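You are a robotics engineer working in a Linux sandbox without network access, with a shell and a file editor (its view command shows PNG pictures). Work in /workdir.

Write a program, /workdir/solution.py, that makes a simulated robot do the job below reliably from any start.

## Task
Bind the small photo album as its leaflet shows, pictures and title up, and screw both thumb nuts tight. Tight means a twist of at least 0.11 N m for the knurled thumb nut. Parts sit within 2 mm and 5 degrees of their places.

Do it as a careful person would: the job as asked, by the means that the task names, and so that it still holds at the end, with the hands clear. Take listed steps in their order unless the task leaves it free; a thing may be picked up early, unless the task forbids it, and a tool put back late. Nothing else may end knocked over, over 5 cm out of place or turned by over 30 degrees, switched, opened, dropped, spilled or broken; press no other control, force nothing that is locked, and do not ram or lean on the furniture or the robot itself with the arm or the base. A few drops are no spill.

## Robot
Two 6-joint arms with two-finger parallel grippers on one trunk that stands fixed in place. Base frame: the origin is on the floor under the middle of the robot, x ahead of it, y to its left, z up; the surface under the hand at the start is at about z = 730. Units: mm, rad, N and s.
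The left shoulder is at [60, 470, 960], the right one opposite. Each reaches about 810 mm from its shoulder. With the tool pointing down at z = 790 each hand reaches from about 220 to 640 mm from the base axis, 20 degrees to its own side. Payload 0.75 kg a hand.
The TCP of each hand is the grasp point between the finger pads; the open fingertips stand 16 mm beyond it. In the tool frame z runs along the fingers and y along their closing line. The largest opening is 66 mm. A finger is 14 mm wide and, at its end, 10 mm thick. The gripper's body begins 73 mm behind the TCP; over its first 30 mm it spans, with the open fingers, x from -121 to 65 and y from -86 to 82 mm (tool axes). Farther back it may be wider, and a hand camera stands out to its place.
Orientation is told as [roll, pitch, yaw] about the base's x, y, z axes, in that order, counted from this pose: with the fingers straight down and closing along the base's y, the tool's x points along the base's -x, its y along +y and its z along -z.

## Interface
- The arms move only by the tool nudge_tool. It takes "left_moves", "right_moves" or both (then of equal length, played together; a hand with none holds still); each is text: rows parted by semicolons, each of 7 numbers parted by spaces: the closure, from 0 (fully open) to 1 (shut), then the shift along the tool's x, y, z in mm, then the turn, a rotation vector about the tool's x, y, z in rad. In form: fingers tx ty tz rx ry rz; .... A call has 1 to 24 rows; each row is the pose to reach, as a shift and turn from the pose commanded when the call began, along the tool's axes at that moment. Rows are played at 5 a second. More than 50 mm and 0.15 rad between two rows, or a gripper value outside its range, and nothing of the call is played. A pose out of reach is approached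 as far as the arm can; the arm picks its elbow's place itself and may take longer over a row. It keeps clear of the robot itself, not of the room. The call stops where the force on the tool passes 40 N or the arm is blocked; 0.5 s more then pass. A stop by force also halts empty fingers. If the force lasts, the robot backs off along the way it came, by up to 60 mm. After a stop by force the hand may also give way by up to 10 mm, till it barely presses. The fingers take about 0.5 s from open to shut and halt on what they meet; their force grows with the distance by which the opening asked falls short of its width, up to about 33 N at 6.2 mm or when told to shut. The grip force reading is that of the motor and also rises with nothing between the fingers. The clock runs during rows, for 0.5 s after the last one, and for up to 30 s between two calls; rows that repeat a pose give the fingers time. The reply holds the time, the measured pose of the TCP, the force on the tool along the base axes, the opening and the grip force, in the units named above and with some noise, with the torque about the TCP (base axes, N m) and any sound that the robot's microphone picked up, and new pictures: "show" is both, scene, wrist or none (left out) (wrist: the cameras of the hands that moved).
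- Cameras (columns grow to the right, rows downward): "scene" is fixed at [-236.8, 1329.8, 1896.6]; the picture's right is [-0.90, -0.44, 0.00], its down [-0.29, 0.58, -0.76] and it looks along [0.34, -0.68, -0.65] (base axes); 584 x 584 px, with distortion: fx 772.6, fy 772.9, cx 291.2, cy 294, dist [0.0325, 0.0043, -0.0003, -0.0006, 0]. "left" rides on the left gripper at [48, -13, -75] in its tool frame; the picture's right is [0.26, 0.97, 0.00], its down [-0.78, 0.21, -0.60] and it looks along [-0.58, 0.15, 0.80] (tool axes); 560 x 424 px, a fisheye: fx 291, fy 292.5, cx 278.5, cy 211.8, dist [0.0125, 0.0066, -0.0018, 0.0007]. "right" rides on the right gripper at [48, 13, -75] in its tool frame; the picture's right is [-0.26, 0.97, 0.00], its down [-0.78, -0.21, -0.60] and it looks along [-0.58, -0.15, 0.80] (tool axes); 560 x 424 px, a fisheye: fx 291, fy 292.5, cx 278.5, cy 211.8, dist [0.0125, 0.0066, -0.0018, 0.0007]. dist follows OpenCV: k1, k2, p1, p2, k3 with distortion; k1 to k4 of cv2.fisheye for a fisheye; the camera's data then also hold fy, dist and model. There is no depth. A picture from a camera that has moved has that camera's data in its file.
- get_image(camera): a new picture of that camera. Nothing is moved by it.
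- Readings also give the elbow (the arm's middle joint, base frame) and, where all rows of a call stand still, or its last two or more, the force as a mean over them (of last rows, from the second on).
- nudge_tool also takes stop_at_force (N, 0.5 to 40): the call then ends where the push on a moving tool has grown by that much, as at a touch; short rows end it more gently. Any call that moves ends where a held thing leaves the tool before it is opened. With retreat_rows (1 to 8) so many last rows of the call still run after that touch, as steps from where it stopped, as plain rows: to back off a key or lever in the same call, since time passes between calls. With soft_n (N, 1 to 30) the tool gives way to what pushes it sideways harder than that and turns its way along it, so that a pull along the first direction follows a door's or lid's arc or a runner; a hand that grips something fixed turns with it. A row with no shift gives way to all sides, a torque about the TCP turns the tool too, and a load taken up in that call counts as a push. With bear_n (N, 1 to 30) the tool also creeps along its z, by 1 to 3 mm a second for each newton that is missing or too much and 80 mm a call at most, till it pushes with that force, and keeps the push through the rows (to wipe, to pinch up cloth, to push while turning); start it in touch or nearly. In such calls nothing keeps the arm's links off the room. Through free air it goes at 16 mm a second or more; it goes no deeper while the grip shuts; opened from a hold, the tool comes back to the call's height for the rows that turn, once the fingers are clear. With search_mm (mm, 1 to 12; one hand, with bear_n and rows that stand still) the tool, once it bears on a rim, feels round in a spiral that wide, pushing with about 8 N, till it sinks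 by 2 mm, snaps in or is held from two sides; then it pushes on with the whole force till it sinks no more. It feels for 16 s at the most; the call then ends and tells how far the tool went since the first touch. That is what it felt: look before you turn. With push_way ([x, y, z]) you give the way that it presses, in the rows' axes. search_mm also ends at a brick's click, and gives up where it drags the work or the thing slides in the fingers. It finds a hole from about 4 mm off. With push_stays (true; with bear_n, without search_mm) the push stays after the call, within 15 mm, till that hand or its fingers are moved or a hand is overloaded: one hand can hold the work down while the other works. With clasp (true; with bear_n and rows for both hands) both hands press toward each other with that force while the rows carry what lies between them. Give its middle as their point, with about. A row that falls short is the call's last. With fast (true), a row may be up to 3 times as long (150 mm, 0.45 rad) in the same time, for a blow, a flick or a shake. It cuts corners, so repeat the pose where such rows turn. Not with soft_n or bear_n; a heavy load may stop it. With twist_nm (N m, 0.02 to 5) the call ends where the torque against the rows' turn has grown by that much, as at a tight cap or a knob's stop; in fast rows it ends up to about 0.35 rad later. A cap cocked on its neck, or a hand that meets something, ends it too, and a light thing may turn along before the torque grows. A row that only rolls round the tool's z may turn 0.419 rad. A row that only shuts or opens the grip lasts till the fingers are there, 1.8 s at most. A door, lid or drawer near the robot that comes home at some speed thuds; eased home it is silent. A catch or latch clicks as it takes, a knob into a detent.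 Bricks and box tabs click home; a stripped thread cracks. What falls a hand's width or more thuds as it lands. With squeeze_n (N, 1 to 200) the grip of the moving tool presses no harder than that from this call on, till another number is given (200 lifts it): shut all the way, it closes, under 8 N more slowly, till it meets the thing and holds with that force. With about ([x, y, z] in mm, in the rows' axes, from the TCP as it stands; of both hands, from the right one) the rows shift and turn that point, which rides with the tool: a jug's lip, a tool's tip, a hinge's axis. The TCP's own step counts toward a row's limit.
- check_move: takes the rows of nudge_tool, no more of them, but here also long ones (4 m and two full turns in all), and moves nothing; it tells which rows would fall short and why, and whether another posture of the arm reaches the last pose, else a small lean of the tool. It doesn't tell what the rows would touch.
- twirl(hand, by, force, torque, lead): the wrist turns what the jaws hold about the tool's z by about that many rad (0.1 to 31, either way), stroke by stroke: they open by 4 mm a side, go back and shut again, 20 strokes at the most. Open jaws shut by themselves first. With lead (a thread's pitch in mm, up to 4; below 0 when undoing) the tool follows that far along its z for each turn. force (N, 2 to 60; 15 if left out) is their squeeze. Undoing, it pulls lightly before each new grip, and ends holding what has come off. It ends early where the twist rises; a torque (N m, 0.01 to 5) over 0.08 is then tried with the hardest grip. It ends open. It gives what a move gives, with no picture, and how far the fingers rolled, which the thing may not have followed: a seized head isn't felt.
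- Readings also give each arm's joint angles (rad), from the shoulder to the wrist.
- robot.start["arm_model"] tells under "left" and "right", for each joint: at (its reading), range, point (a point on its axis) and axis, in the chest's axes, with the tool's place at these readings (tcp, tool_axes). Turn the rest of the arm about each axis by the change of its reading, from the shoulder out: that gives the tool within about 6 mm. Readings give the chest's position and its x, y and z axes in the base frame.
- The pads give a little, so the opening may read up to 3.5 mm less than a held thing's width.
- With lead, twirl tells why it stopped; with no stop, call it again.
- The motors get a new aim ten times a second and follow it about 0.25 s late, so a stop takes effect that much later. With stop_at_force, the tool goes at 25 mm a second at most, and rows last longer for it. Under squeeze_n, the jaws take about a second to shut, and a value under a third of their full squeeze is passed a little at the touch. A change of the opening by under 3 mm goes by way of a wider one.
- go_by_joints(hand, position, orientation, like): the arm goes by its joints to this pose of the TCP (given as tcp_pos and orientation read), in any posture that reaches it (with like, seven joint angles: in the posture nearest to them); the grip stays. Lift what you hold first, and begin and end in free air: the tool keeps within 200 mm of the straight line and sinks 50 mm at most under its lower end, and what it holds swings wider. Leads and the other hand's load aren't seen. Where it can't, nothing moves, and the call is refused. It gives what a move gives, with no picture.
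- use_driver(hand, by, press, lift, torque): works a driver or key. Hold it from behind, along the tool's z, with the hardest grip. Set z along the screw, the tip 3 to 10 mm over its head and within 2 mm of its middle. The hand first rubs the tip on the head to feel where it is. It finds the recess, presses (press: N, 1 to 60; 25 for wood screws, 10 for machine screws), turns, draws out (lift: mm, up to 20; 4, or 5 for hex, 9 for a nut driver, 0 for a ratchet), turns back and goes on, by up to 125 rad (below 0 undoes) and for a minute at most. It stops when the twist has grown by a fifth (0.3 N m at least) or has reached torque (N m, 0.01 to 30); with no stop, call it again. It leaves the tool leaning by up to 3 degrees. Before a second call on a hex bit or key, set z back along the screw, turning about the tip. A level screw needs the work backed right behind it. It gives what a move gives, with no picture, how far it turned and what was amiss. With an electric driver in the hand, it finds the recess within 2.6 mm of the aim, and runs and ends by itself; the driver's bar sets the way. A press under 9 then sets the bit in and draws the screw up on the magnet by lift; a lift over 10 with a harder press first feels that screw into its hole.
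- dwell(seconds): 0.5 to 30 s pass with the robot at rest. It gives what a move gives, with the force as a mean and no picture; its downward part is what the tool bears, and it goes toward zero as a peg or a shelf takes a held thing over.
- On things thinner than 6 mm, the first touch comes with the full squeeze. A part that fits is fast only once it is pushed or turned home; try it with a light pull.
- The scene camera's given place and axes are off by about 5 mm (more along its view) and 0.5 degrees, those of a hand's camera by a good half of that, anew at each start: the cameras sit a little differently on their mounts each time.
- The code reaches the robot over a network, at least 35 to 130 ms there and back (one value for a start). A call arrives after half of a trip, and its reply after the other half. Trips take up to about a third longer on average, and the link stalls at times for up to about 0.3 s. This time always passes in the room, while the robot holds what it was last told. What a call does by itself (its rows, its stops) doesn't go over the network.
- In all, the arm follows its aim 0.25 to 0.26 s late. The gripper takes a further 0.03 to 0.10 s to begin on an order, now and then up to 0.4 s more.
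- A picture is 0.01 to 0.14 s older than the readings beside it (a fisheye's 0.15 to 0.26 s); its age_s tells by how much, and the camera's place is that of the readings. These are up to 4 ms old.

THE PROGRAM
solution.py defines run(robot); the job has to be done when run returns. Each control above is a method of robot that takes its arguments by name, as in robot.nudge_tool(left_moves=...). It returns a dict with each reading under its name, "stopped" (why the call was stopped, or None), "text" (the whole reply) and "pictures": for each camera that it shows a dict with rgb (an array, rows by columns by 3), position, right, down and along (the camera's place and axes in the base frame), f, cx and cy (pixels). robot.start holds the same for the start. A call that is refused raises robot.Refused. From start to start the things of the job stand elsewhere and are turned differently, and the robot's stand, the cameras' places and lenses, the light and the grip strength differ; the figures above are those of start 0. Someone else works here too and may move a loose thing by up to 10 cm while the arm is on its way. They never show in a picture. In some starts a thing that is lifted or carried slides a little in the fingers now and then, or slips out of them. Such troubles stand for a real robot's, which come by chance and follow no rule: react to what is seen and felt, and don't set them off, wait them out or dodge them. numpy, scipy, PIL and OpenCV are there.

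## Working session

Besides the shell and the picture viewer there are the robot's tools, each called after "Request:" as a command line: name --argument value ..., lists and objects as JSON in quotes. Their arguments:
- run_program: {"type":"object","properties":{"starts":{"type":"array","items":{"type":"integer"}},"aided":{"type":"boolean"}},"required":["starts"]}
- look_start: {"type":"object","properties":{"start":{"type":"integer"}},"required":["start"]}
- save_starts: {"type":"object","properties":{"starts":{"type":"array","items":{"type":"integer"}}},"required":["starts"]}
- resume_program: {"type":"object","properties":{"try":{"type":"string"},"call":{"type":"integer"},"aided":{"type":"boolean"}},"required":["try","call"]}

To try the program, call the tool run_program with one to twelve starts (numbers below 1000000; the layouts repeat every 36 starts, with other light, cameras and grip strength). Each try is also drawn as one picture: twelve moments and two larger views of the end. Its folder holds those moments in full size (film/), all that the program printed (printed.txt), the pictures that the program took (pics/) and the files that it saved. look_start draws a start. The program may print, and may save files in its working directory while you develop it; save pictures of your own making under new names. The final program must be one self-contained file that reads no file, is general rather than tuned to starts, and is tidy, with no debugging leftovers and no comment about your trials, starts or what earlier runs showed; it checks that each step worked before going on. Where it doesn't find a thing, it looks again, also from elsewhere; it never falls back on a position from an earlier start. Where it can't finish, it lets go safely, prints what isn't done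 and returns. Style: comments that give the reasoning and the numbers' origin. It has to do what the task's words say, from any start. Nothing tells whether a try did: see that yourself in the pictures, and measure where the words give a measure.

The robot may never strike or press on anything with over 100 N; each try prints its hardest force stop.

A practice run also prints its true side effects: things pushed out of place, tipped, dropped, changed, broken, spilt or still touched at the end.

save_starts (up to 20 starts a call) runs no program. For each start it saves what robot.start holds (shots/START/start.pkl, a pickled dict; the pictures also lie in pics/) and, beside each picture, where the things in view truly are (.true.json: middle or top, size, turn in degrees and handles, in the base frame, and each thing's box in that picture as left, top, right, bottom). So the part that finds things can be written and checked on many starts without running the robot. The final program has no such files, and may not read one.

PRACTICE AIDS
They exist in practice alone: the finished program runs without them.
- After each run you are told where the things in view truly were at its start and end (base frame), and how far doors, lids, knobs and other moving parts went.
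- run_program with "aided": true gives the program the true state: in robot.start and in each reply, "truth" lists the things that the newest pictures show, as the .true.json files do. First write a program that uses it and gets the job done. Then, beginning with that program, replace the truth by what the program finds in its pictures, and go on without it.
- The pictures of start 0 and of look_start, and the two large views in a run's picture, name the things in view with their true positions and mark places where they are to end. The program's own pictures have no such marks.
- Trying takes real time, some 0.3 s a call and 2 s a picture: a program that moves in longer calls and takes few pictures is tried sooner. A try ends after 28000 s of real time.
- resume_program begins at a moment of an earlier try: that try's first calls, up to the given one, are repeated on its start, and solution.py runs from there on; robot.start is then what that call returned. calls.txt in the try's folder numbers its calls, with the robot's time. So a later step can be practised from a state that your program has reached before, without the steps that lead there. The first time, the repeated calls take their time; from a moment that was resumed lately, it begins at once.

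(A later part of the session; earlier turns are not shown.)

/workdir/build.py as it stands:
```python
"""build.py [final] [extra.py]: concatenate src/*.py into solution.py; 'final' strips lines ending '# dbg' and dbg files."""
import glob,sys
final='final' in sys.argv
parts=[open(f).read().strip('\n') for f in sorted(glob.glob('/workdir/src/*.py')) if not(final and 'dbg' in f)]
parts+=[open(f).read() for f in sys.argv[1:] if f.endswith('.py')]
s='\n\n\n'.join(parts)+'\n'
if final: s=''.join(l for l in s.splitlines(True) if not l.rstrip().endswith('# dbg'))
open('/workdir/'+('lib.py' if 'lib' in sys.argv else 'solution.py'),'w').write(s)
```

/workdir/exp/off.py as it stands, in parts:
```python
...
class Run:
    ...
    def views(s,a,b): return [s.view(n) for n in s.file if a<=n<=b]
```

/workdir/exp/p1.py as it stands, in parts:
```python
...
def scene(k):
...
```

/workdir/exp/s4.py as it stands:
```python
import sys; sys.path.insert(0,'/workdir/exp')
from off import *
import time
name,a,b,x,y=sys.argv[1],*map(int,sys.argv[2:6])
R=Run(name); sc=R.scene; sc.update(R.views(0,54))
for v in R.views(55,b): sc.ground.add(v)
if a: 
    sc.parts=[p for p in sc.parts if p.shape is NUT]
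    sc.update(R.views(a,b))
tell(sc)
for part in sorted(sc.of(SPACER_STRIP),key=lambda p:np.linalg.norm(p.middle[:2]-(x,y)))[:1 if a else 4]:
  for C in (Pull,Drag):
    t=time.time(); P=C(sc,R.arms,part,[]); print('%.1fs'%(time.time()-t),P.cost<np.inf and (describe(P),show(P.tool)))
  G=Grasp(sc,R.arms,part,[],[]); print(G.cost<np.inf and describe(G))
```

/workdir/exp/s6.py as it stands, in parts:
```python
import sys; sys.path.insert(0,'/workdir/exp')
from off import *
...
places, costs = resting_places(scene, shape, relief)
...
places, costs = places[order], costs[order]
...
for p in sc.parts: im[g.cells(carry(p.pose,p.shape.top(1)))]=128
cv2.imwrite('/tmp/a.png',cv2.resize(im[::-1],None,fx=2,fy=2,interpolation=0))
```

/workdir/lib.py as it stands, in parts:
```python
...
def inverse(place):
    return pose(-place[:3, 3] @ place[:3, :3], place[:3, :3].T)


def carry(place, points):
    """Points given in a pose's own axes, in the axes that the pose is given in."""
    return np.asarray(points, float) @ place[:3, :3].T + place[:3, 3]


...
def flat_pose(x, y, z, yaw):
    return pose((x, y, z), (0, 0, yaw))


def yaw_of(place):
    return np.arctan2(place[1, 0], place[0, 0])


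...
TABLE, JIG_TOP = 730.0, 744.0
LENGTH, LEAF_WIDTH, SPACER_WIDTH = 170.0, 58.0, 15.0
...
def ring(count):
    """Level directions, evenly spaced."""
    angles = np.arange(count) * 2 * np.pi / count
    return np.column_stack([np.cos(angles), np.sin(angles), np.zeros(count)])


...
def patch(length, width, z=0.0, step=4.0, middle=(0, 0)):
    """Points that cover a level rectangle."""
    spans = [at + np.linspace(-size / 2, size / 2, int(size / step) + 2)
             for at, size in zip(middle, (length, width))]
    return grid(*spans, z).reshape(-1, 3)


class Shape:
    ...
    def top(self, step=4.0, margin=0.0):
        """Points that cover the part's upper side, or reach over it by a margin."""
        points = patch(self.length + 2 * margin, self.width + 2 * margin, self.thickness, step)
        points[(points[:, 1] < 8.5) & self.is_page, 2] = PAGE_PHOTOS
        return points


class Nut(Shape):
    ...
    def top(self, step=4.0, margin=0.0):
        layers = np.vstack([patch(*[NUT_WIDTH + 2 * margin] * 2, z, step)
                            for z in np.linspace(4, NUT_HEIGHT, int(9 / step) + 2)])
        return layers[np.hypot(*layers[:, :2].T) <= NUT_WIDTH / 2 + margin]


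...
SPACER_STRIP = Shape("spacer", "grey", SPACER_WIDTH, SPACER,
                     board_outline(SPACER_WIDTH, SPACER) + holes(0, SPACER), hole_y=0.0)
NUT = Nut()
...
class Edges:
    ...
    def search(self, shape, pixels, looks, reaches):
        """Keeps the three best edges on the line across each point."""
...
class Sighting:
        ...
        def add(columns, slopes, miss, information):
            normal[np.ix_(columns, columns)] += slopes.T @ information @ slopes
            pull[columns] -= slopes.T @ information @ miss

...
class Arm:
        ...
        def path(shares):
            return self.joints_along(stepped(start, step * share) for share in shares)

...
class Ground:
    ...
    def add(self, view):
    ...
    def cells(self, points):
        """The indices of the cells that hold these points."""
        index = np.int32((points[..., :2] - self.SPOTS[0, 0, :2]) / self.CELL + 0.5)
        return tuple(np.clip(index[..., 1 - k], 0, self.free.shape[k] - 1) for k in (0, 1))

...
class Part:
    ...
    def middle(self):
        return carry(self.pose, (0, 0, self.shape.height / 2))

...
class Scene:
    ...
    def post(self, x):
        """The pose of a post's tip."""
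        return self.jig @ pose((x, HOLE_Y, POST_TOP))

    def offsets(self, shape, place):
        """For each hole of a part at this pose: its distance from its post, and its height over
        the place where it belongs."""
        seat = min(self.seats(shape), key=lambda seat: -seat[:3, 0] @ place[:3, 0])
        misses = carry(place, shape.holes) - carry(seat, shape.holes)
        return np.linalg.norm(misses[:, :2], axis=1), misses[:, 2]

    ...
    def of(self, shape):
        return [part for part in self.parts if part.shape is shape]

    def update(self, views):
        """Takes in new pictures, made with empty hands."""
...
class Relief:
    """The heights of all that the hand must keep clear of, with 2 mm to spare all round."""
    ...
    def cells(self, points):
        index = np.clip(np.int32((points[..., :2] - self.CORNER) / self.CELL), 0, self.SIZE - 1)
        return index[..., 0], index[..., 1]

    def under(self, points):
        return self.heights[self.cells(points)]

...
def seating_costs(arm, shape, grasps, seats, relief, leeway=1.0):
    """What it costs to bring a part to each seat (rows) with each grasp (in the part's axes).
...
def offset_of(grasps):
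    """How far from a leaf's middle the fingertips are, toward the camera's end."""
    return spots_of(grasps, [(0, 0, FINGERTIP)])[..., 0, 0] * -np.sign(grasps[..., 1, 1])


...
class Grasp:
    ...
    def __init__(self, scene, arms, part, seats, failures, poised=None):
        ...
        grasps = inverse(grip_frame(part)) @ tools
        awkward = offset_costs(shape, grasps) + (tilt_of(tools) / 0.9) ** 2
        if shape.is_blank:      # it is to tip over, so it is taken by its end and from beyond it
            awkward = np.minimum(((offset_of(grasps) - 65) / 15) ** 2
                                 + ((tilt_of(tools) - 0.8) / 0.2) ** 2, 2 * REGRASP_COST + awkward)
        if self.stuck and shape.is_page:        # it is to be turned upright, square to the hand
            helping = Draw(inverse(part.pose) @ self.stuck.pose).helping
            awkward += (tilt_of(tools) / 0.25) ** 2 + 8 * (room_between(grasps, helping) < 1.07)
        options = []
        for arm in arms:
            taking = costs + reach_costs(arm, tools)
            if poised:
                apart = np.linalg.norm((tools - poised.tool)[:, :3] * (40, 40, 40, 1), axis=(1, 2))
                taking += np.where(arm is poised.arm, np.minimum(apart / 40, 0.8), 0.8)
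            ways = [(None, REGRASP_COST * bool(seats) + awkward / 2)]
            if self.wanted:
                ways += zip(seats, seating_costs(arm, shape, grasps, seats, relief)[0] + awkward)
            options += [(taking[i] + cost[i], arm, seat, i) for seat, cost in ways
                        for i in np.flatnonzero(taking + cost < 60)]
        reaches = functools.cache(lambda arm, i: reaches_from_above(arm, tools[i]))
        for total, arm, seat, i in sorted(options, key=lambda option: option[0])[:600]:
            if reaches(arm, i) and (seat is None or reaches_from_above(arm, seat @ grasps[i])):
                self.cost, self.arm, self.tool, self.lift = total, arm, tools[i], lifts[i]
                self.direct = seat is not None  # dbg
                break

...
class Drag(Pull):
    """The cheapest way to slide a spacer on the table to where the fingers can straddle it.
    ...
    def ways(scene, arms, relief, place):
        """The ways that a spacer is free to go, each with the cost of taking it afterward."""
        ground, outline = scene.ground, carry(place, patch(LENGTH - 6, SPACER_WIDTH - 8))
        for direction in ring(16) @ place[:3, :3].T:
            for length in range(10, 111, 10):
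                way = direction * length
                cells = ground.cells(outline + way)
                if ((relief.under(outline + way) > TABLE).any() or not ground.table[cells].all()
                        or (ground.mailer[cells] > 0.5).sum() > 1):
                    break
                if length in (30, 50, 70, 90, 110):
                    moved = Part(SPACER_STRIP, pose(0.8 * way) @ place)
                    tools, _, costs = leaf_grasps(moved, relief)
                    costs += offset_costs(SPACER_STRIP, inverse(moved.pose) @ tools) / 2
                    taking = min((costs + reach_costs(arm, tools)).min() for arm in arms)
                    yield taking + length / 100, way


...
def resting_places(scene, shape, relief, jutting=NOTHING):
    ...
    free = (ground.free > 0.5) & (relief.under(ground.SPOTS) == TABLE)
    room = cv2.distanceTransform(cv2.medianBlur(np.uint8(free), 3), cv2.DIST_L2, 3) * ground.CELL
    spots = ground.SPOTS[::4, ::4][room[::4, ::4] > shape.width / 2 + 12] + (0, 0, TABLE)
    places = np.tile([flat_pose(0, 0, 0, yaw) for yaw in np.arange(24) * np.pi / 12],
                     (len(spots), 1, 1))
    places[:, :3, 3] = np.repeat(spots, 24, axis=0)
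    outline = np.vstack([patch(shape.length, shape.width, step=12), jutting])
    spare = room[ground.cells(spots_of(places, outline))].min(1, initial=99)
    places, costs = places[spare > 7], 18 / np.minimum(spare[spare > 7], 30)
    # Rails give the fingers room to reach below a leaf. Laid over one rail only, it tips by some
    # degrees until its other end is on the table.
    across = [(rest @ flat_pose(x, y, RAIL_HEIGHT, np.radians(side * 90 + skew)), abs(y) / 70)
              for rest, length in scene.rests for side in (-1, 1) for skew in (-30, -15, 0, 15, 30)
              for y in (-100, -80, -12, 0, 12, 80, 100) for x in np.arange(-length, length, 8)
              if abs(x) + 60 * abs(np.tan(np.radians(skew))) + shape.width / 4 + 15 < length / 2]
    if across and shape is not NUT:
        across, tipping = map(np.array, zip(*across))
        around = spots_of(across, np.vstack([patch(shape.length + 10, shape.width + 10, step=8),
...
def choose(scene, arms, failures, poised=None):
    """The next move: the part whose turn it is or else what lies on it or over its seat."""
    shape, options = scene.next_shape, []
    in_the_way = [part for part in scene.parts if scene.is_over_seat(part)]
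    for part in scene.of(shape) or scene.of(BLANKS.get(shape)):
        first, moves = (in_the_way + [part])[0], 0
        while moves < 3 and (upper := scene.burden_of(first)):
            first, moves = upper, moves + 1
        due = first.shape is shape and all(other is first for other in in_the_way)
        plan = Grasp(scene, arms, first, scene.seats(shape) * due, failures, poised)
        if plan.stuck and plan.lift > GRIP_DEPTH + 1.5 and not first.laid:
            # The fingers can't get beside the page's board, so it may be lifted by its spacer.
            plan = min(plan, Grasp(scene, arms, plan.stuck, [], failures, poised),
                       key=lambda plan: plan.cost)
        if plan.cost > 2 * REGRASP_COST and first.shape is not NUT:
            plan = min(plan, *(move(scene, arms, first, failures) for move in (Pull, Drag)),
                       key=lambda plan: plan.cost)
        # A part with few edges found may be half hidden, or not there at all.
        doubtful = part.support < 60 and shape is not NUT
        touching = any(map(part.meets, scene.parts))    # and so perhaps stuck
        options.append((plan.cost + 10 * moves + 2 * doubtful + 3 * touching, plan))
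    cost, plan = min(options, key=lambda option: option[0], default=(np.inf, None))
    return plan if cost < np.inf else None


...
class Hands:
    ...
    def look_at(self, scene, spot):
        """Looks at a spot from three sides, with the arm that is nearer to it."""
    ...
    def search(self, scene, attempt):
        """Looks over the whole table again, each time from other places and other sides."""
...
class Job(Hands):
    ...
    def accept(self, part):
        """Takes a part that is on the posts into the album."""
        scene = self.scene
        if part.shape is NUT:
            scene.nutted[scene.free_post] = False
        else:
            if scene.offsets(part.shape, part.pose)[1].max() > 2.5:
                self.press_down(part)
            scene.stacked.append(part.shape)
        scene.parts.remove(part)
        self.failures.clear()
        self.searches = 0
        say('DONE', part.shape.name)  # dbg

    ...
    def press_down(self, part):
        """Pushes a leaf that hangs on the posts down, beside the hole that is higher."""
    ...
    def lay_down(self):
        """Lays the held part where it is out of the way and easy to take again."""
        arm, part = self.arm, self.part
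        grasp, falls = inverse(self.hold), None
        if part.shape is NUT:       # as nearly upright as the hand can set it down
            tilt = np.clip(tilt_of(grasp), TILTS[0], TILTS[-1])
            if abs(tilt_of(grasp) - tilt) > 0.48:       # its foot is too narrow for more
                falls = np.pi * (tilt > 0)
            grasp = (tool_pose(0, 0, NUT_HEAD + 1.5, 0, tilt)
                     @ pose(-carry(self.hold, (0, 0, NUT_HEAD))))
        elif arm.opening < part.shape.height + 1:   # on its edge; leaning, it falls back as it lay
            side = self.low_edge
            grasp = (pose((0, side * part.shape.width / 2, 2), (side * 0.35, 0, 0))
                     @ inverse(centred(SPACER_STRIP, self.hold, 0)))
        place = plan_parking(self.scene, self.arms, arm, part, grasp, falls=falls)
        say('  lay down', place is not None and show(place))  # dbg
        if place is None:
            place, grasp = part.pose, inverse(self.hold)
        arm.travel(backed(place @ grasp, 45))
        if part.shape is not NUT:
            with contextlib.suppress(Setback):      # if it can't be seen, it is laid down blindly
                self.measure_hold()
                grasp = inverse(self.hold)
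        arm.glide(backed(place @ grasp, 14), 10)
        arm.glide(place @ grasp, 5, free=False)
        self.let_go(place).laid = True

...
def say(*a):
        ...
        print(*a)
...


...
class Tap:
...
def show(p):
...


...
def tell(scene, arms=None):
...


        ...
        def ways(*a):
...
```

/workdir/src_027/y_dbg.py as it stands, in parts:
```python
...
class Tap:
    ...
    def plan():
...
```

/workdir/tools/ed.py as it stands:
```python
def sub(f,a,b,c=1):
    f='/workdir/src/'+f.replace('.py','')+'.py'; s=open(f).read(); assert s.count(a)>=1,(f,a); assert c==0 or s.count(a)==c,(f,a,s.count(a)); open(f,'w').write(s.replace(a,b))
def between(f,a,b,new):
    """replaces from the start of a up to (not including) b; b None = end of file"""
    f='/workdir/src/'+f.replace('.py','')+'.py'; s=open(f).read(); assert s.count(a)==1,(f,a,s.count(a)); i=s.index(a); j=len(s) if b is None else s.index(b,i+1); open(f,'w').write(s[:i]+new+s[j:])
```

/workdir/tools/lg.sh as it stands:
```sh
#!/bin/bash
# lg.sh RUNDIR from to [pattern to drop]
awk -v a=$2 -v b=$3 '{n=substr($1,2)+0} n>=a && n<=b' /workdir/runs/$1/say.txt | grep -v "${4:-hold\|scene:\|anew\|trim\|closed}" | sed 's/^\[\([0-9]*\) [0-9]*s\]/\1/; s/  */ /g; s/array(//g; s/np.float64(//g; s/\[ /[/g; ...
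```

```bash
cd /workdir && python build.py lib && W=220 tools/lg.sh 038_start449 320 640 | head -90
```

```text
322 PLAN Grasp spacer left cost 8.0 at [260.1 372.2 744.6 -8.6 1.2 111.2] n233 off 65 tilt 14 ask 9 lift 5.6 direct
329 PLAN Grasp yellow page left cost 0.2 at [299.8 426.2 748.3 -4.9 0.1 -80.2] n158 off 25 tilt -30 ask 0 lift 0.0 
337 PLAN Grasp spacer left cost 9.0 at [261. 371.3 745. -6.2 0.5 111.3] n90 off -25 tilt 35 ask 6 lift 5.1 direct
345 PLAN Grasp yellow page left cost 0.2 at [300. 426. 748.8 -4.2 -0.3 -80.2] n175 off 25 tilt 25 ask -0 lift 0.0 
352 PLAN Grasp spacer left cost 4.3 at [260.3 371.8 746.4 -4.2 0.6 111.5] n111 off 55 tilt 14 ask 4 lift 4.6 direct
359 PLAN Grasp yellow page left cost 0.7 at [299.7 426.1 748.5 -4.3 0.2 -80.2] n173 off -25 tilt -25 ask 0 lift 0.0 
367 PLAN Grasp spacer left cost 8.7 at [261.1 371.6 745.5 -3. 0.6 111.4] n137 off 75 tilt 14 ask 3 lift 5.2 direct
380 down [-0. 0.1 1.7 -0.1 0.2 0.]
397 over [2. 1.6 4. 0.2 -0.6 -0.]
399 in [6.4 1.8 -9.8 -0.1 -5.5 -0.5] [-15.53 -4.02] lift 0.0
406 over [-0.1 -0.3 -1.2 -0.1 1.4 -0.2]
408 SETBACK the spacer isn't to be seen in the fingers 
423 press down ([0.69, 0.78]), [19.6 , 16.67]))
429 DONE spacer
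429 PLAN Grasp yellow page left cost 1.0 at [299.8 426.1 748.6 -4.7 0.2 -80.2] n160 off 25 tilt 15 ask -0 lift 0.0 direct
446 down [-0.5 -0.1 -0.4 -0. -0.1 0.3]
450 rider? spacer up 0 0.00 down 25 0.35
450 rider? spacer up 0 0.00 down 2 0.03
460 over [0.2 -0.4 3.4 0.4 0.2 -0.]
462 in [-1.1 -1.1 -11.3 0.3 0.2 -0.3] [-10.98 -11.41] lift 2.4
470 PLACED yellow page ([-0.1, 0.8, -0.1, 0.5, -0.1, -0.1]), 241, 0.72))
470 DONE yellow page
470 PLAN Grasp spacer left cost 4.1 at [364.4 411.9 750.5 18. 3.3 118.7] n75 off 25 tilt 17 ask -18 lift 0.0 
476 PLAN Grasp spacer left cost 1.3 at [298.5 365.9 746.7 -13.4 0.8 97.9] n165 off 35 tilt 14 ask 13 lift 0.0 direct
488 down [-2.1 1.4 -1.5 -0. -0.4 0.1]
501 over [-0.3 0.3 1.2 0.1 0.2 0.1]
503 in [-0.5 0. -8.9 0.2 -0.3 0.1] [-9.19 -8.67] lift 3.9
511 PLACED spacer ([-0.3, 0.8, -1.4, 2.3, -0.6, -0.2]), 133, 0.61))
511 DONE spacer
511 PLAN Grasp green page left cost 1.5 at [447.2 9.4 745.4 1.2 0.5 -0.4] n249 off 65 tilt -5 ask -0 lift 0.0 direct
523 down [0.2 1.3 0.5 -0.1 0.3 0.]
527 rider? thumb nut up 3 0.09 down 20 0.61
540 over [-0.9 -1.2 3. 0.5 0.3 -0.3]
542 in [1. -0.2 -7.2 0.8 -0.7 -0.1] [-7.62 -6.22] lift 0.0
550 PLACED green page ([0. , 1.5, -0.6, 0.4, -0.4, -0.3]), 326, 0.84))
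550 DONE green page
550 PLAN Grasp spacer left cost 4.3 at [337.7 464.6 742.2 3.9 7. 116.6] n88 off 5 tilt 28 ask -4 lift 0.0 
564 down [-0.9 1.6 0.6 -0.1 -0. -0.2]
568 lay down [449.5 194.5 746. 0. -0. -150.]
580 PLAN Grasp spacer left cost 0.2 at [449.5 194.5 746. 0. -0. -150.] n105 off 15 tilt -5 ask 0 lift 0.0 direct
594 down [-0.9 -0.3 0.5 0.5 0.1 -0.3]
603 lay down [449.5 154.5 746. 0. -0. 0.]
613 PLAN Grasp spacer left cost 0.6 at [449.5 154.5 746. 0. -0. 0.] n176 off 25 tilt -0 ask 0 lift 0.0 direct
625 down [0.8 1.3 -1.8 -0.1 0.6 0.]
```

```bash
cd /workdir && W=200 tools/lg.sh 038_start457 1 2000 | grep -n "21[0-9]\.[0-9] -4\|SETBACK\|21[0-9]\. -4" | head -30; cat tools/lg.sh
```

```text
51:370 SETBACK the spacer has slipped 
72:562 PLAN Grasp spacer right cost 30.7 at [217.8 -48.7 728.7 2.4 -0. 144.7] n271 off -5 tilt 25 ask -2 lift 9.4 direct
74:575 SETBACK the fingers missed the spacer 
75:586 PLAN Grasp spacer right cost 31.7 at [217.8 -48.6 729. 0.9 -0.2 144.7] n191 off -5 tilt 25 ask -1 lift 9.1 direct
77:602 SETBACK the fingers missed the spacer 
78:613 PLAN Grasp spacer right cost 28.7 at [217.5 -48.7 729.6 2. 0.4 144.7] n192 off -5 tilt 25 ask -2 lift 8.2 direct
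#!/bin/bash
# lg.sh RUNDIR from to [pattern to drop]
awk -v a=$2 -v b=$3 '{n=substr($1,2)+0} n>=a && n<=b' /workdir/runs/$1/say.txt | grep -v "${4:-hold\|scene:\|anew\|trim\|closed}" | sed 's/^\[\([0-9]*\) [0-9]*s\]/\1/; s/  */ /g; s/array(//g; s/np.float64(//g; s/\[ /[/g; s/ \]/]/g; s/; the commanded pose.*//; s/(the readings.*//' | cut -c1-${W:-170}
```

```bash
cd /workdir && W=220 tools/lg.sh 038_start457 540 660 'hold\|trim\|closed' | head -50; cd exp && python s4.py 038_start457 562 572 217 -47 2>&1 | tail -30
```

```text
561 scene: spa [218, -49, 729, 2, 0, 145] n271; fro [499, 76, 746, 0, 0, 0] n228; thu [377, -40, 730, -2, -2, -164] n74; thu [391, -163, 729, -2, 0, 0] n116 | rests [[500, 76, 90], [321, 339, 20]]
562 PLAN Grasp spacer right cost 30.7 at [217.8 -48.7 728.7 2.4 -0. 144.7] n271 off -5 tilt 25 ask -2 lift 9.4 direct
569 anew Grasp spacer right cost 40.8 at [216.7 -46.7 727.4 -2.6 -0.1 144.8] n113 off -5 tilt 25 ask 3 lift 10.8 direct
573 down [1.8 -0.4 0.6 -0. 0. -0.1]
575 SETBACK the fingers missed the spacer 
586 scene: spa [218, -49, 729, 1, 0, 145] n191; fro [499, 76, 746, -2, 0, 0] n310; thu [376, -40, 729, -2, -2, -164] n53; thu [390, -163, 730, -2, 0, 0] n50 | rests [[500, 76, 90], [320, 340, 20]]
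586 PLAN Grasp spacer right cost 31.7 at [217.8 -48.6 729. 0.9 -0.2 144.7] n191 off -5 tilt 25 ask -1 lift 9.1 direct
592 anew Grasp spacer right cost 37.7 at [217.3 -47.4 728.2 0.9 -0.3 144.9] n113 off -5 tilt 25 ask -1 lift 10.0 direct
600 down [1.1 -0.4 0.9 -0.2 0. -0.6]
602 SETBACK the fingers missed the spacer 
613 scene: spa [218, -49, 730, 2, 0, 145] n192; fro [498, 76, 746, -3, 0, 0] n309; thu [376, -40, 730, -3, -2, -163] n54; thu [391, -162, 730, -3, 0, 0] n48 | rests [[500, 76, 90], [321, 339, 20]]
613 PLAN Grasp spacer right cost 28.7 at [217.5 -48.7 729.6 2. 0.4 144.7] n192 off -5 tilt 25 ask -2 lift 8.2 direct
619 anew Grasp spacer right cost 33.7 at [216.8 -47. 728.2 2. 0.3 144.8] n119 off -25 tilt 40 ask -2 lift 9.1 
626 down [2.3 0.7 1.9 -0.5 0. -0.2]
639 over [0.1 0. 3.3 0.1 0.1 -0.]
641 in [-0.2 -0.9 -0.6 -0. 0.4 -0.5] [-0.21 -0.98] lift 1.1
648 over [-0.4 -0.3 3.9 0.2 0. 0.1]
650 in [0.9 -0.1 -7.2 0.1 0.5 0.3] [-6.59 -7.72] lift 1.2
658 PLACED spacer ([-0.4, 0.5, -0.7, 0.1, 0.6, -0.1]), 79, 0.8))
658 DONE spacer
660 PLAN Grasp front cover left cost 0.3 at [498.2 76.1 746.5 -2.7 0.3 0.2] n309 off 15 tilt -0 ask -0 lift 0.0 direct
  scene: spa [216, -46, 726, -2, 0, 145] n116; gre [282, 46, 762, 2, 0, -89] n184; thu [391, -163, 729, -5, 0, 0] n115; thu [352, -106, 740, 0, 1, 0] n99 | rests [[500, 76, 90], [321, 339, 20]]
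0.4s False
0.1s False
Grasp spacer right cost 39.7 at [215.8 -45.9 726.1  -2.1  -0.4 144.8] n116 off -5 tilt 25 ask 2 lift 11.0 
```

```bash
cd /workdir && W=220 tools/lg.sh 038_start449 320 425 'trim\|closed\|xxx' | head -70
```

```text
322 PLAN Grasp spacer left cost 8.0 at [260.1 372.2 744.6 -8.6 1.2 111.2] n233 off 65 tilt 14 ask 9 lift 5.6 direct
329 anew Grasp yellow page left cost 1.0 at [299.8 426.2 748.3 -4.9 0.1 -80.2] n158 off 25 tilt -30 ask 0 lift 0.0 
329 PLAN Grasp yellow page left cost 0.2 at [299.8 426.2 748.3 -4.9 0.1 -80.2] n158 off 25 tilt -30 ask 0 lift 0.0 
337 anew Grasp spacer left cost 9.8 at [261. 371.3 745. -6.2 0.5 111.3] n90 off -25 tilt 35 ask 6 lift 5.1 direct
337 PLAN Grasp spacer left cost 9.0 at [261. 371.3 745. -6.2 0.5 111.3] n90 off -25 tilt 35 ask 6 lift 5.1 direct
345 anew Grasp yellow page left cost 1.0 at [300. 426. 748.8 -4.2 -0.3 -80.2] n175 off 25 tilt 25 ask -0 lift 0.0 
345 PLAN Grasp yellow page left cost 0.2 at [300. 426. 748.8 -4.2 -0.3 -80.2] n175 off 25 tilt 25 ask -0 lift 0.0 
352 anew Grasp spacer left cost 5.1 at [260.3 371.8 746.4 -4.2 0.6 111.5] n111 off 55 tilt 14 ask 4 lift 4.6 direct
352 PLAN Grasp spacer left cost 4.3 at [260.3 371.8 746.4 -4.2 0.6 111.5] n111 off 55 tilt 14 ask 4 lift 4.6 direct
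359 anew Grasp yellow page left cost 1.5 at [299.7 426.1 748.5 -4.3 0.2 -80.2] n173 off -25 tilt -25 ask 0 lift 0.0 
359 PLAN Grasp yellow page left cost 0.7 at [299.7 426.1 748.5 -4.3 0.2 -80.2] n173 off -25 tilt -25 ask 0 lift 0.0 
367 anew Grasp spacer left cost 9.5 at [261.1 371.6 745.5 -3. 0.6 111.4] n137 off 75 tilt 14 ask 3 lift 5.2 direct
367 PLAN Grasp spacer left cost 8.7 at [261.1 371.6 745.5 -3. 0.6 111.4] n137 off 75 tilt 14 ask 3 lift 5.2 direct
375 anew Grasp spacer left cost 7.7 at [259.8 372.6 745.5 -2. 0.6 111.4] n180 off 75 tilt 14 ask 2 lift 4.8 direct
380 down [-0. 0.1 1.7 -0.1 0.2 0.]
384 hold [0.5 -0.5 0.5 0. -2. -1.] n46 0.70 13.5
388 hold [0.1 0.2 0. 0. 0.1 0.2] n42 0.64 13.5
391 hold [1.7 -0.1 0.6 0. 0.6 0.1] n38 0.57 13.5
397 over [2. 1.6 4. 0.2 -0.6 -0.]
399 hold [1.6 1. 2. -0. -4.2 -0.] n30 0.45 14.0
399 hold [3.4 1.4 0.6 0. -4.9 -0.2] n31 0.46 14.0
399 in [6.4 1.8 -9.8 -0.1 -5.5 -0.5] [-15.53 -4.02] lift 0.0
403 hold [0.9 0. 0.8 -0. 0.9 0.3] n37 0.54 14.0
406 over [-0.1 -0.3 -1.2 -0.1 1.4 -0.2]
408 hold [0.2 0.7 2.2 0. -4.6 0.1] n19 0.24 14.0
408 hold [-1.6 0.4 5.2 -0. -2.9 0.1] n22 0.31 14.0
408 SETBACK the spacer isn't to be seen in the fingers 
423 scene: spa [320, 93, 747, 5, 0, 90] n189; spa [302, 100, 773, 0, 1, 90] n180; spa [297, 367, 748, 0, -2, 100] n67; yel [300, 426, 749, -5, 0, -80] n160; gre [447, 9, 745, 1, 0, 0] n249; fro [449, 98, 746, 0, 1, -1] n
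423 press down ([0.69, 0.78]), [19.6 , 16.67]))
```

```bash
cd /workdir && cat > exp/st1.py <<'EOF'
import re,glob,collections
S=collections.defaultdict(lambda:[0,0,0,0])
for f in sorted(glob.glob('/workdir/runs/0[23][0-9]_start*/say.txt')):
    if int(f.split('/')[-2][:3])<26: continue
    cur=None
    for l in open(f):
        m=re.search(r'anew Grasp (\w+ ?\w*?) (left|right) cost.* off (-?\d+) tilt (-?\d+)',l)
        if m: cur=dict(kind='spacer' if 'spacer' in m[1] else 'nut' if 'nut' in m[1] else 'leaf',off=int(m[3]),n=0); continue
        if cur is None: continue
        if re.search(r'\]\s+over ',l): cur['n']+=1
        end='PLACED' in l or 'SETBACK' in l or 'lay down' in l or 'PLAN' in l
        if end:
            if cur['n'] and cur['kind']!='nut':
                s=S[cur['kind'],round((cur['off']-5)/10)*10+5]; s[0]+=1; s[1]+=cur['n']>1; s[2]+='SETBACK' in l; s[3]+='None' in l
                if 'SETBACK' in l or 'None' in l: print(f.split('/')[-2],cur,l.strip()[:100])
            cur=None
for k in sorted(S): print(k,S[k])
EOF
python exp/st1.py; grep -c "press down" runs/03*/say.txt | grep -v ":0"; grep -h -A3 "press down" runs/03*/say.txt runs/029*/say.txt | cut -c1-150 | grep "press\|PLACED" | head -40
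```

```text
026_start9 {'kind': 'leaf', 'off': 15, 'n': 1} [211 59s] SETBACK the right hand was stopped in row 5 (right hand): the held thing left the tool; th
027_start19 {'kind': 'leaf', 'off': 5, 'n': 6} [792 123s] SETBACK the yellow page doesn't go onto the posts
027_start3 {'kind': 'spacer', 'off': 15, 'n': 6} [463 61s] SETBACK the spacer doesn't go onto the posts
029_start27 {'kind': 'leaf', 'off': 35, 'n': 6} [570 116s] SETBACK the blue page doesn't go onto the posts
038_start449 {'kind': 'spacer', 'off': 75, 'n': 2} [408 122s] SETBACK the spacer isn't to be seen in the fingers
('leaf', -15) [1, 1, 0, 0]
('leaf', -5) [4, 2, 0, 0]
('leaf', 5) [29, 7, 1, 0]
('leaf', 15) [161, 18, 1, 0]
('leaf', 25) [76, 3, 0, 0]
('leaf', 35) [39, 7, 1, 0]
('leaf', 45) [16, 1, 0, 0]
('leaf', 55) [22, 2, 0, 0]
('leaf', 65) [26, 4, 0, 0]
('leaf', 75) [3, 1, 0, 0]
('spacer', -35) [3, 0, 0, 0]
('spacer', -25) [1, 1, 0, 0]
('spacer', -15) [1, 0, 0, 0]
('spacer', -5) [4, 0, 0, 0]
('spacer', 5) [18, 3, 0, 0]
('spacer', 15) [160, 16, 1, 0]
('spacer', 25) [78, 4, 0, 0]
('spacer', 35) [17, 3, 0, 0]
('spacer', 45) [5, 0, 0, 0]
('spacer', 55) [9, 2, 0, 0]
('spacer', 65) [3, 0, 0, 0]
('spacer', 75) [1, 1, 1, 0]
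runs/034_start39/say.txt:1
runs/034_start57/say.txt:1
runs/035_start348/say.txt:1
runs/036_start363/say.txt:1
runs/036_start384/say.txt:2
runs/038_start439/say.txt:1
runs/038_start448/say.txt:1
runs/038_start449/say.txt:1
runs/038_start453/say.txt:1
runs/038_start456/say.txt:1
runs/038_start467/say.txt:1
[134 37s]   press down (array([0.76, 0.54]), array([-0.01,  2.71]))
[454 80s]   press down (array([1.36, 1.24]), array([4.43, 0.72]))
[417 79s]   press down (array([1.52, 1.68]), array([7.84, 2.57]))
[405 61s]   press down (array([0.7 , 0.98]), array([0.51, 3.89]))
[296 67s]   press down (array([0.38, 0.39]), array([2.79, 1.25]))
[420 76s]   press down (array([0.65, 1.05]), array([1.05, 4.13]))
[210 64s]   press down (array([0.29, 0.28]), array([1.39, 2.6 ]))
[269 46s]   press down (array([1.78, 1.62]), array([3.04, 0.56]))
[423 125s]   press down (array([0.69, 0.78]), array([19.6 , 16.67]))
[1137 163s]   press down (array([1.38, 1.46]), array([6.67, 1.99]))
[456 91s]   press down (array([0.3 , 1.13]), array([4.9 , 1.64]))
[512 90s]   press down (array([1.  , 1.75]), array([-0.07,  3.73]))
[133 36s]   press down (array([0.65, 0.89]), array([4.24, 1.25]))
[269 45s]   press down (array([1.07, 1.38]), array([6.76, 1.98]))
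[352 50s]   press down (array([0.68, 0.73]), array([3.95, 1.04]))
[461 57s]   press down (array([1.33, 1.14]), array([3.82, 0.37]))
[142 38s]   press down (array([0.58, 0.57]), array([ 2.61, -1.24]))
[230 44s]   press down (array([0.2 , 0.46]), array([3.75, 0.18]))
[343 51s]   press down (array([1.15, 0.99]), array([3.53, 1.67]))
[415 56s]   press down (array([1.16, 1.15]), array([3.43, 3.21]))
```

```bash
cd /workdir/exp && cat > s7.py <<'EOF'
import sys; sys.path.insert(0,'/workdir/exp')
from off import *
name,a,b,x,y=sys.argv[1],*map(int,sys.argv[2:6])
R=Run(name); sc=R.scene; sc.update(R.views(0,54))
for v in R.views(55,b): sc.ground.add(v)
sc.parts=[p for p in sc.parts if p.shape is NUT]
sc.update(R.views(a,b))
sc.parts=[p for p in sc.parts if p.shape in (NUT,SPACER_STRIP)]
tell(sc); print(show(sc.jig))
part=min(sc.of(SPACER_STRIP),key=lambda p:np.linalg.norm(p.middle[:2]-(x,y)))
relief, place = Relief(sc, part), flat_pose(*part.middle[:2], TABLE, yaw_of(part.pose))
ground, outline = sc.ground, carry(place, patch(LENGTH - 6, SPACER_WIDTH - 8))
for d in ring(16) @ place[:3, :3].T:
    way=d*10; cells = ground.cells(outline + way)
    print(d, (relief.under(outline + way) > TABLE).sum(), (ground.table[cells]==0).sum(), (ground.mailer[cells] > 0.5).sum())
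print(list(Drag.ways(sc,R.arms,relief,place)))
g=sc.ground; im=np.uint8(np.dstack([g.table*0.5,g.free,(relief.under(g.SPOTS)>TABLE)]).clip(0,1)*255)
for p in sc.parts: im[g.cells(carry(p.pose,p.shape.top(1)))]=128
cv2.imwrite('/tmp/a.png',cv2.resize(im[::-1][150:330,:150],None,fx=4,fy=4,interpolation=0))
EOF
python s7.py 038_start457 576 586 217 -47 2>&1 | tail -30
```

```text
  scene: spa [218, -49, 729, 1, 0, 145] n191; thu [376, -40, 729, 3, 1, 0] n53; thu [391, -163, 730, -5, 0, 0] n50 | rests [[500, 76, 90], [320, 342, 20]]
[282.1  52.1 744.    0.   -0.  -89.4]
[-0.8  0.6  0. ] 0 16 0
[-1.   0.2  0. ] 0 19 0
[-1.  -0.2  0. ] 0 19 0
[-0.8 -0.5  0. ] 0 18 0
[-0.6 -0.8  0. ] 0 16 0
[-0.2 -1.   0. ] 0 13 0
[ 0.2 -1.   0. ] 0 8 0
[ 0.5 -0.8  0. ] 0 4 0
[ 0.8 -0.6  0. ] 0 1 0
[ 1.  -0.2  0. ] 4 0 0
[1.  0.2 0. ] 10 0 0
[0.8 0.5 0. ] 18 0 0
[0.6 0.8 0. ] 19 1 0
[0.2 1.  0. ] 18 4 0
[-0.2  1.   0. ] 10 8 0
[-0.5  0.8  0. ] 4 13 0
[]
```

View /tmp/a.png

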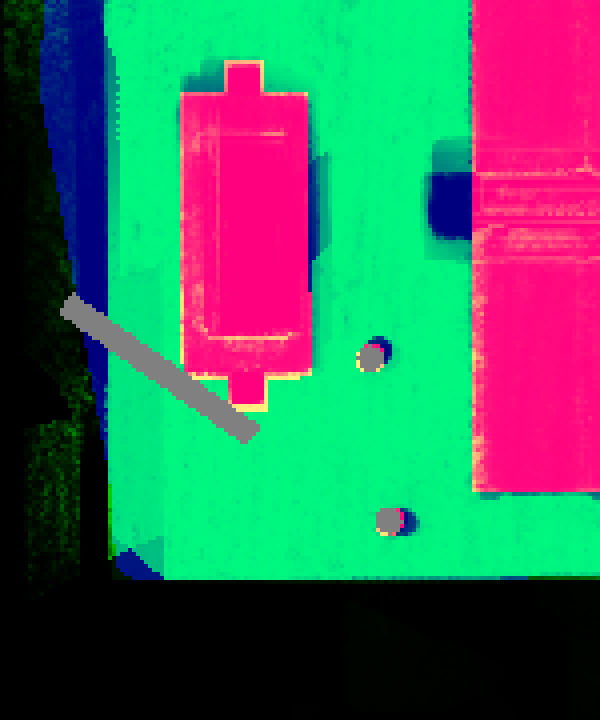

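```bash
cd /workdir && W=200 tools/lg.sh 038_start453 150 1150 'hold\|trim\|closed\|down \[\|rider\|anew' | cut -c1-170 | awk 'NR<12 || NR>40' | head -50; W=400 tools/lg.sh 038_start453 50 60 'hold' | head -3; cd exp; python s6.py | tail -22
```

```text
159 PLAN Grasp orange page right cost 4.0 at [471.3 -73.1 744.7 1.5 0.4 -2.2] n256 off 15 tilt 10 ask -0 lift 0.0 
176 lay down False
186 PLAN Grasp orange page right cost 4.0 at [470.3 -73.4 744.9 1.6 0.3 -2.3] n263 off 15 tilt 10 ask 0 lift 0.0 
201 lay down False
211 PLAN Grasp orange page right cost 4.0 at [469.8 -72.1 744.7 1.1 0.2 -2.3] n253 off 15 tilt 10 ask -0 lift 0.0 
226 lay down False
236 PLAN Grasp orange page right cost 4.0 at [469.7 -71.1 745.1 1.8 0.3 -2.3] n255 off 15 tilt 10 ask 0 lift 0.0 
251 lay down False
261 PLAN Grasp orange page right cost 4.0 at [469.6 -71.3 744.8 1.7 0.3 -2.3] n257 off 15 tilt 10 ask 0 lift 0.0 
276 lay down False
286 PLAN Grasp orange page right cost 4.0 at [468.9 -71.1 744.8 1.6 0.4 -2.4] n256 off 15 tilt 10 ask 0 lift 0.0 
678 PLAN Grasp orange page right cost 4.0 at [469.5 -66.8 744.7 1.6 0.3 -5.] n261 off 15 tilt 10 ask 0 lift 0.0 
694 lay down False
704 PLAN Grasp orange page right cost 4.0 at [470.7 -65.6 744.6 1.5 0.3 -5.2] n260 off 15 tilt 10 ask 0 lift 0.0 
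725 lay down False
735 PLAN Grasp orange page right cost 4.0 at [469.4 -65.2 744.5 1.2 0.2 -5.] n253 off 15 tilt 10 ask 0 lift 0.0 
752 lay down False
762 PLAN Grasp orange page right cost 4.0 at [469.4 -65.2 744.5 1.7 0.3 -5.2] n256 off 15 tilt 10 ask 0 lift 0.0 
781 ! nudge_tool stopped in row 7 (right hand): the held thing left the tool
781 SETBACK the arm was stopped in row 7 (right hand): the held thing left the tool
791 scene: ora [468, -64, 745, 0, 0, -6] n390; spa [423, 181, 743, -9, -9, 40] n148; spa [270, 380, 746, -13, 0, 81] n141; spa [226, 389, 746, -12, 0, 84] n118; yel [517,
791 PLAN Grasp orange page right cost 4.1 at [468.1 -63.7 744.9 -0.1 0.2 -6.1] n390 off 15 tilt -20 ask 0 lift 0.0 
816 PLAN Grasp orange page right cost 4.7 at [459.9 -60. 746. 0. -0. -3.] n328 off 15 tilt -20 ask 0 lift 0.0 
833 ! nudge_tool stopped in row 5 (right hand): the held thing left the tool
833 SETBACK the arm was stopped in row 5 (right hand): the held thing left the tool
843 scene: ora [477, -68, 745, 0, 0, -18] n387; spa [422, 183, 741, -9, -9, 39] n104; spa [270, 380, 746, -13, 0, 81] n141; spa [226, 389, 746, -12, 0, 84] n118; yel [517
843 PLAN Grasp orange page right cost 4.2 at [477.3 -67.5 744.7 -0.2 0.2 -17.7] n387 off 15 tilt -30 ask -0 lift 0.0 
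874 PLAN Grasp orange page left cost 0.9 at [280. -88. 732.6 0. -0. 150.] n324 off -5 tilt 10 ask 0 lift 0.0 direct
897 over [0.2 -0.2 5.4 0.5 -0.2 0.]
899 in [0.2 -0.3 -9.7 0.6 -0.3 -0.1] [-9.84 -9.21] lift 0.0
907 PLACED orange page ([-0.5, 0.9, -0.7, 0.3, 0.2, -0.1]), 216, 0.77))
907 DONE orange page
907 PLAN Grasp spacer left cost 3.2 at [269.9 379.7 746.4 -13.2 0.4 81.2] n141 off 25 tilt 25 ask -13 lift 0.0 direct
940 over [0.1 -0.2 1. -0.1 0. 0.]
942 in [0.3 0.8 -11. 0.1 0.2 0.] [-10.79 -11.15] lift 4.6
950 PLACED spacer ([1. , 0.4, 1.5, 0.4, -0.6, -0.2]), 123, 0.66))
950 DONE spacer
950 PLAN Grasp yellow page left cost 1.1 at [515.6 291.4 746.9 -12.9 5.2 111.3] n624 off 15 tilt -0 ask -0 lift 0.0 direct
979 over [-1.4 0.8 1.3 -0. -0.2 0.2]
981 in [0.2 1.5 -7.5 1.6 -0.1 0.3] [-7.09 -6.77] lift 1.6
989 PLACED yellow page ([-0.2, 1.5, -0.1, 0.8, 0.2, -0.1]), 245, 0.74))
989 DONE yellow page
989 PLAN Grasp spacer left cost 4.2 at [423.2 180.4 742.1 -9.3 -8.3 39.8] n118 off 35 tilt 2 ask -9 lift 0.4 
1015 PLAN Grasp spacer left cost 0.0 at [472.1 230.3 746. 0. -0. -3.] n170 off 15 tilt -0 ask 0 lift 0.0 direct
1043 over [-0.4 -0.2 5.4 0.1 0.7 -0.2]
1045 in [-0.7 -0.5 -10.1 0.1 0.5 -0.2] [-9.57 -10.69] lift 4.8
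1053 PLACED spacer ([-0.9, -0.3, -0.3, 0.3, -0.4, -0.5]), 150, 0.72))
1053 DONE spacer
1053 PLAN Grasp green page left cost 1.8 at [475.7 16.3 745.8 1.3 0.5 -2.2] n192 off 65 tilt -0 ask -0 lift 0.0 direct
1077 over [0.4 -0. 3.9 -0. -0.3 -0.2]
54 calibrated 66 misfit [2.06 4.58 8.6] [291.7 96.4 743.7 0. -0. -90.3]
54 scene: blu [287, 412, 749, -1, 0, 117] n353; spa [357, 368, 746, -2, 0, 81] n337; spa [423, 180, 745, -6, -8, 40] n336; spa [226, 389, 747, -3, 2, 84] n248; spa [269, 380, 745, -7, 3, 81] n164; ora [471, -73, 745, 0, 0, -2] n485; yel [516, 291, 745, -13, 5, 111] n624; gre [475, 16, 745, 0, 0, -2] n526; fro [479, 105, 746, -1, 0, -2] n544; thu [358, -71, 728, -3, 0, 0] n112; thu [346, 89, 730, -
56 PLAN Grasp blue page left cost 3.7 at [287.1 411.7 748.8 -1. 0.1 116.9] n353 off 5 tilt -10 ask -0 lift 0.8 direct
  scene: spa [423, 180, 745, -6, -8, 40] n336; spa [226, 389, 747, -3, 2, 84] n248; spa [269, 380, 745, -7, 3, 81] n164; ora [471, -73, 745, 0, 0, -2] n486; yel [516, 291, 745, -13, 5, 111] n625; gre [475, 16, 745, 0, 0, -2] n526; fro [479, 105, 746, -1, 0, -2] n544; thu [358, -71, 728, -3, 0, 0] n112; thu [346, 89, 730, -1, 5, 0] n82 | rests [[483, 151, 87], [291, 378, 172]]
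Grasp orange page right cost 4.0 at [471.2 -73.  744.7  -0.4   0.3  -2.3] n486 off 15 tilt 10 ask 0 lift 0.0 
1278
0
3.1948089599609375e-05
```

```bash
cd /workdir && cp -r src src_038b 2>/dev/null; PYTHONPATH=tools python - <<'EOF'
from ed import *
# look again after pressing a leaf that hung high
sub('k_job','''        scene = self.scene
        if part.shape is NUT:
            scene.nutted[scene.free_post] = False
        else:
            if scene.offsets(part.shape, part.pose)[1].max() > 2.5:
                self.press_down(part)
            scene.stacked.append(part.shape)
        scene.parts.remove(part)
        self.failures.clear()
''','''        scene, above = self.scene, self.scene.offsets(part.shape, part.pose)[1]
        scene.parts.remove(part)
        if part.shape is NUT:
            scene.nutted[scene.free_post] = False
        else:
            if above.max() > 2.5:
                self.press_down(part)
            if above.min() > 5:     # so high up it may only seem to be on the posts: look again
                return self.look_at(scene, part.middle)
            scene.stacked.append(part.shape)
        self.failures.clear()
''')
sub('k_job','''        if place is None:
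            place, grasp = part.pose, inverse(self.hold)
''','''        if place is None:       # it is put back, and another grasp is tried
            place, grasp = part.pose, inverse(self.hold)
            self.failures.append(place @ grasp)
''')
sub('i_planning','''    places, costs = places[spare > 7], 18 / np.minimum(spare[spare > 7], 30)
''','''    places, costs = places[spare > 3], 18 / np.minimum(spare[spare > 3], 30)
''')
sub('i_planning','''        options = []
        for arm in arms:
            taking''','''        # Held by its very end, a spacer swings in the fingers when its far hole meets a post.
        steady, options = (abs(offset_of(grasps)) < 70) | (shape is not SPACER_STRIP), []
        for arm in arms:
            taking''')
sub('i_planning','''                ways += zip(seats, seating_costs(arm, shape, grasps, seats, relief)[0] + awkward)
''','''                seating = seating_costs(arm, shape, grasps, seats, relief)[0]
                ways += zip(seats, np.where(steady, seating + awkward, np.inf))
''')
sub('i_planning','''                self.direct = seat is not None  # dbg
''','''                self.wanted = self.wanted and steady[i]
                self.direct = seat is not None  # dbg
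''')
sub('i_planning','''        ground, outline = scene.ground, carry(place, patch(LENGTH - 6, SPACER_WIDTH - 8))
''','''        ground, outline = scene.ground, carry(place, patch(LENGTH - 6, SPACER_WIDTH - 8))
        hidden = (ground.table[ground.cells(outline)] == 0).sum()       # under the robot's stand
''')
sub('i_planning','''                if ((relief.under(outline + way) > TABLE).any() or not ground.table[cells].all()
                        or (ground.mailer[cells] > 0.5).sum() > 1):
''','''                if ((relief.under(outline + way) > TABLE).any()
                        or (ground.table[cells] == 0).sum() > 0.7 * hidden
                        or (ground.mailer[cells] > 0.5).sum() > 1):
''')
sub('i_planning','''        options.append((plan.cost + 10 * moves + 2 * doubtful + 3 * touching, plan))
''','''        begun = bool(poised) and poised.part is first
        options.append((plan.cost + 10 * moves + 2 * doubtful + 3 * touching - 3 * begun, plan))
''')
EOF
python build.py lib; cd exp; python s6.py | tail -12;  python s4.py 038_start457 576 586 217 -47 2>&1 | tail -4
```

```text
  scene: spa [423, 180, 745, -6, -8, 40] n336; spa [226, 389, 747, -3, 2, 84] n248; spa [269, 380, 745, -7, 3, 81] n164; ora [471, -73, 745, 0, 0, -2] n486; yel [516, 291, 745, -13, 5, 111] n625; gre [475, 16, 745, 0, 0, -2] n526; fro [479, 105, 746, -1, 0, -2] n544; thu [358, -71, 728, -3, 0, 0] n112; thu [346, 89, 730, -1, 5, 0] n82 | rests [[483, 151, 87], [291, 378, 172]]
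Grasp orange page right cost 4.0 at [471.2 -73.  744.7  -0.4   0.3  -2.3] n486 off 15 tilt 10 ask 0 lift 0.0 
1596
5
0 [280.  -88.  737.3   0.   -0.  -30. ] 4.3 0.5 True [ 1.2  0.7  1.7 -0.2  0.8  1.8] [ 1.2  0.5  1.6 -0.1  1.1  1.7]
1 [292.  -88.  732.5   0.   -0.  150. ] 5.5 0.4 True [ 0.9  0.7  1.7  0.3  0.8 -1.9] [ 0.9  0.5  1.6  0.3  1.1 -1.9]
2 [292.  -88.  737.3   0.   -0.  -30. ] 5.5 0.4 True [ 1.1  0.7  1.7 -0.2  0.8  1.8] [ 1.1  0.5  1.6 -0.1  1.1  1.7]
3 [ 280.  -100.   732.5    0.    -0.   165. ] 11.8 8.0 True [ 0.9  0.7  1.7  0.3  0.9 -2.2] [ 0.9  0.5  1.6  0.2  1.1 -2.1]
4 [280.  -88.  732.5   0.   -0.  150. ] 11.9 8.0 True [ 0.9  0.7  1.7  0.3  0.8 -1.9] [ 0.9  0.5  1.7  0.3  1.1 -1.9]
0.10157346725463867
  scene: spa [218, -49, 729, 1, 0, 145] n191; gre [282, 53, 762, 0, 0, -89] n240; fro [498, 76, 747, -3, 0, 0] n310; thu [376, -40, 729, 3, 1, 0] n53; thu [391, -163, 730, -5, 0, 0] n50 | rests [[500, 76, 90], [320, 342, 20]]
0.5s False
0.6s ('Drag spacer right cost 8.2 at [217.8 -48.6 729.    0.9  -0.2 144.7] n191 off -6 tilt 34 ask -1 [ 37.3 -59.2   0. ]', array([218.2, -53.7, 743.1, 180. ,  34.4, -35.3]))
Grasp spacer right cost 22.7 at [217.8 -48.6 729.    0.9  -0.2 144.7] n191 off -5 tilt 25 ask -1 lift 8.7 
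```

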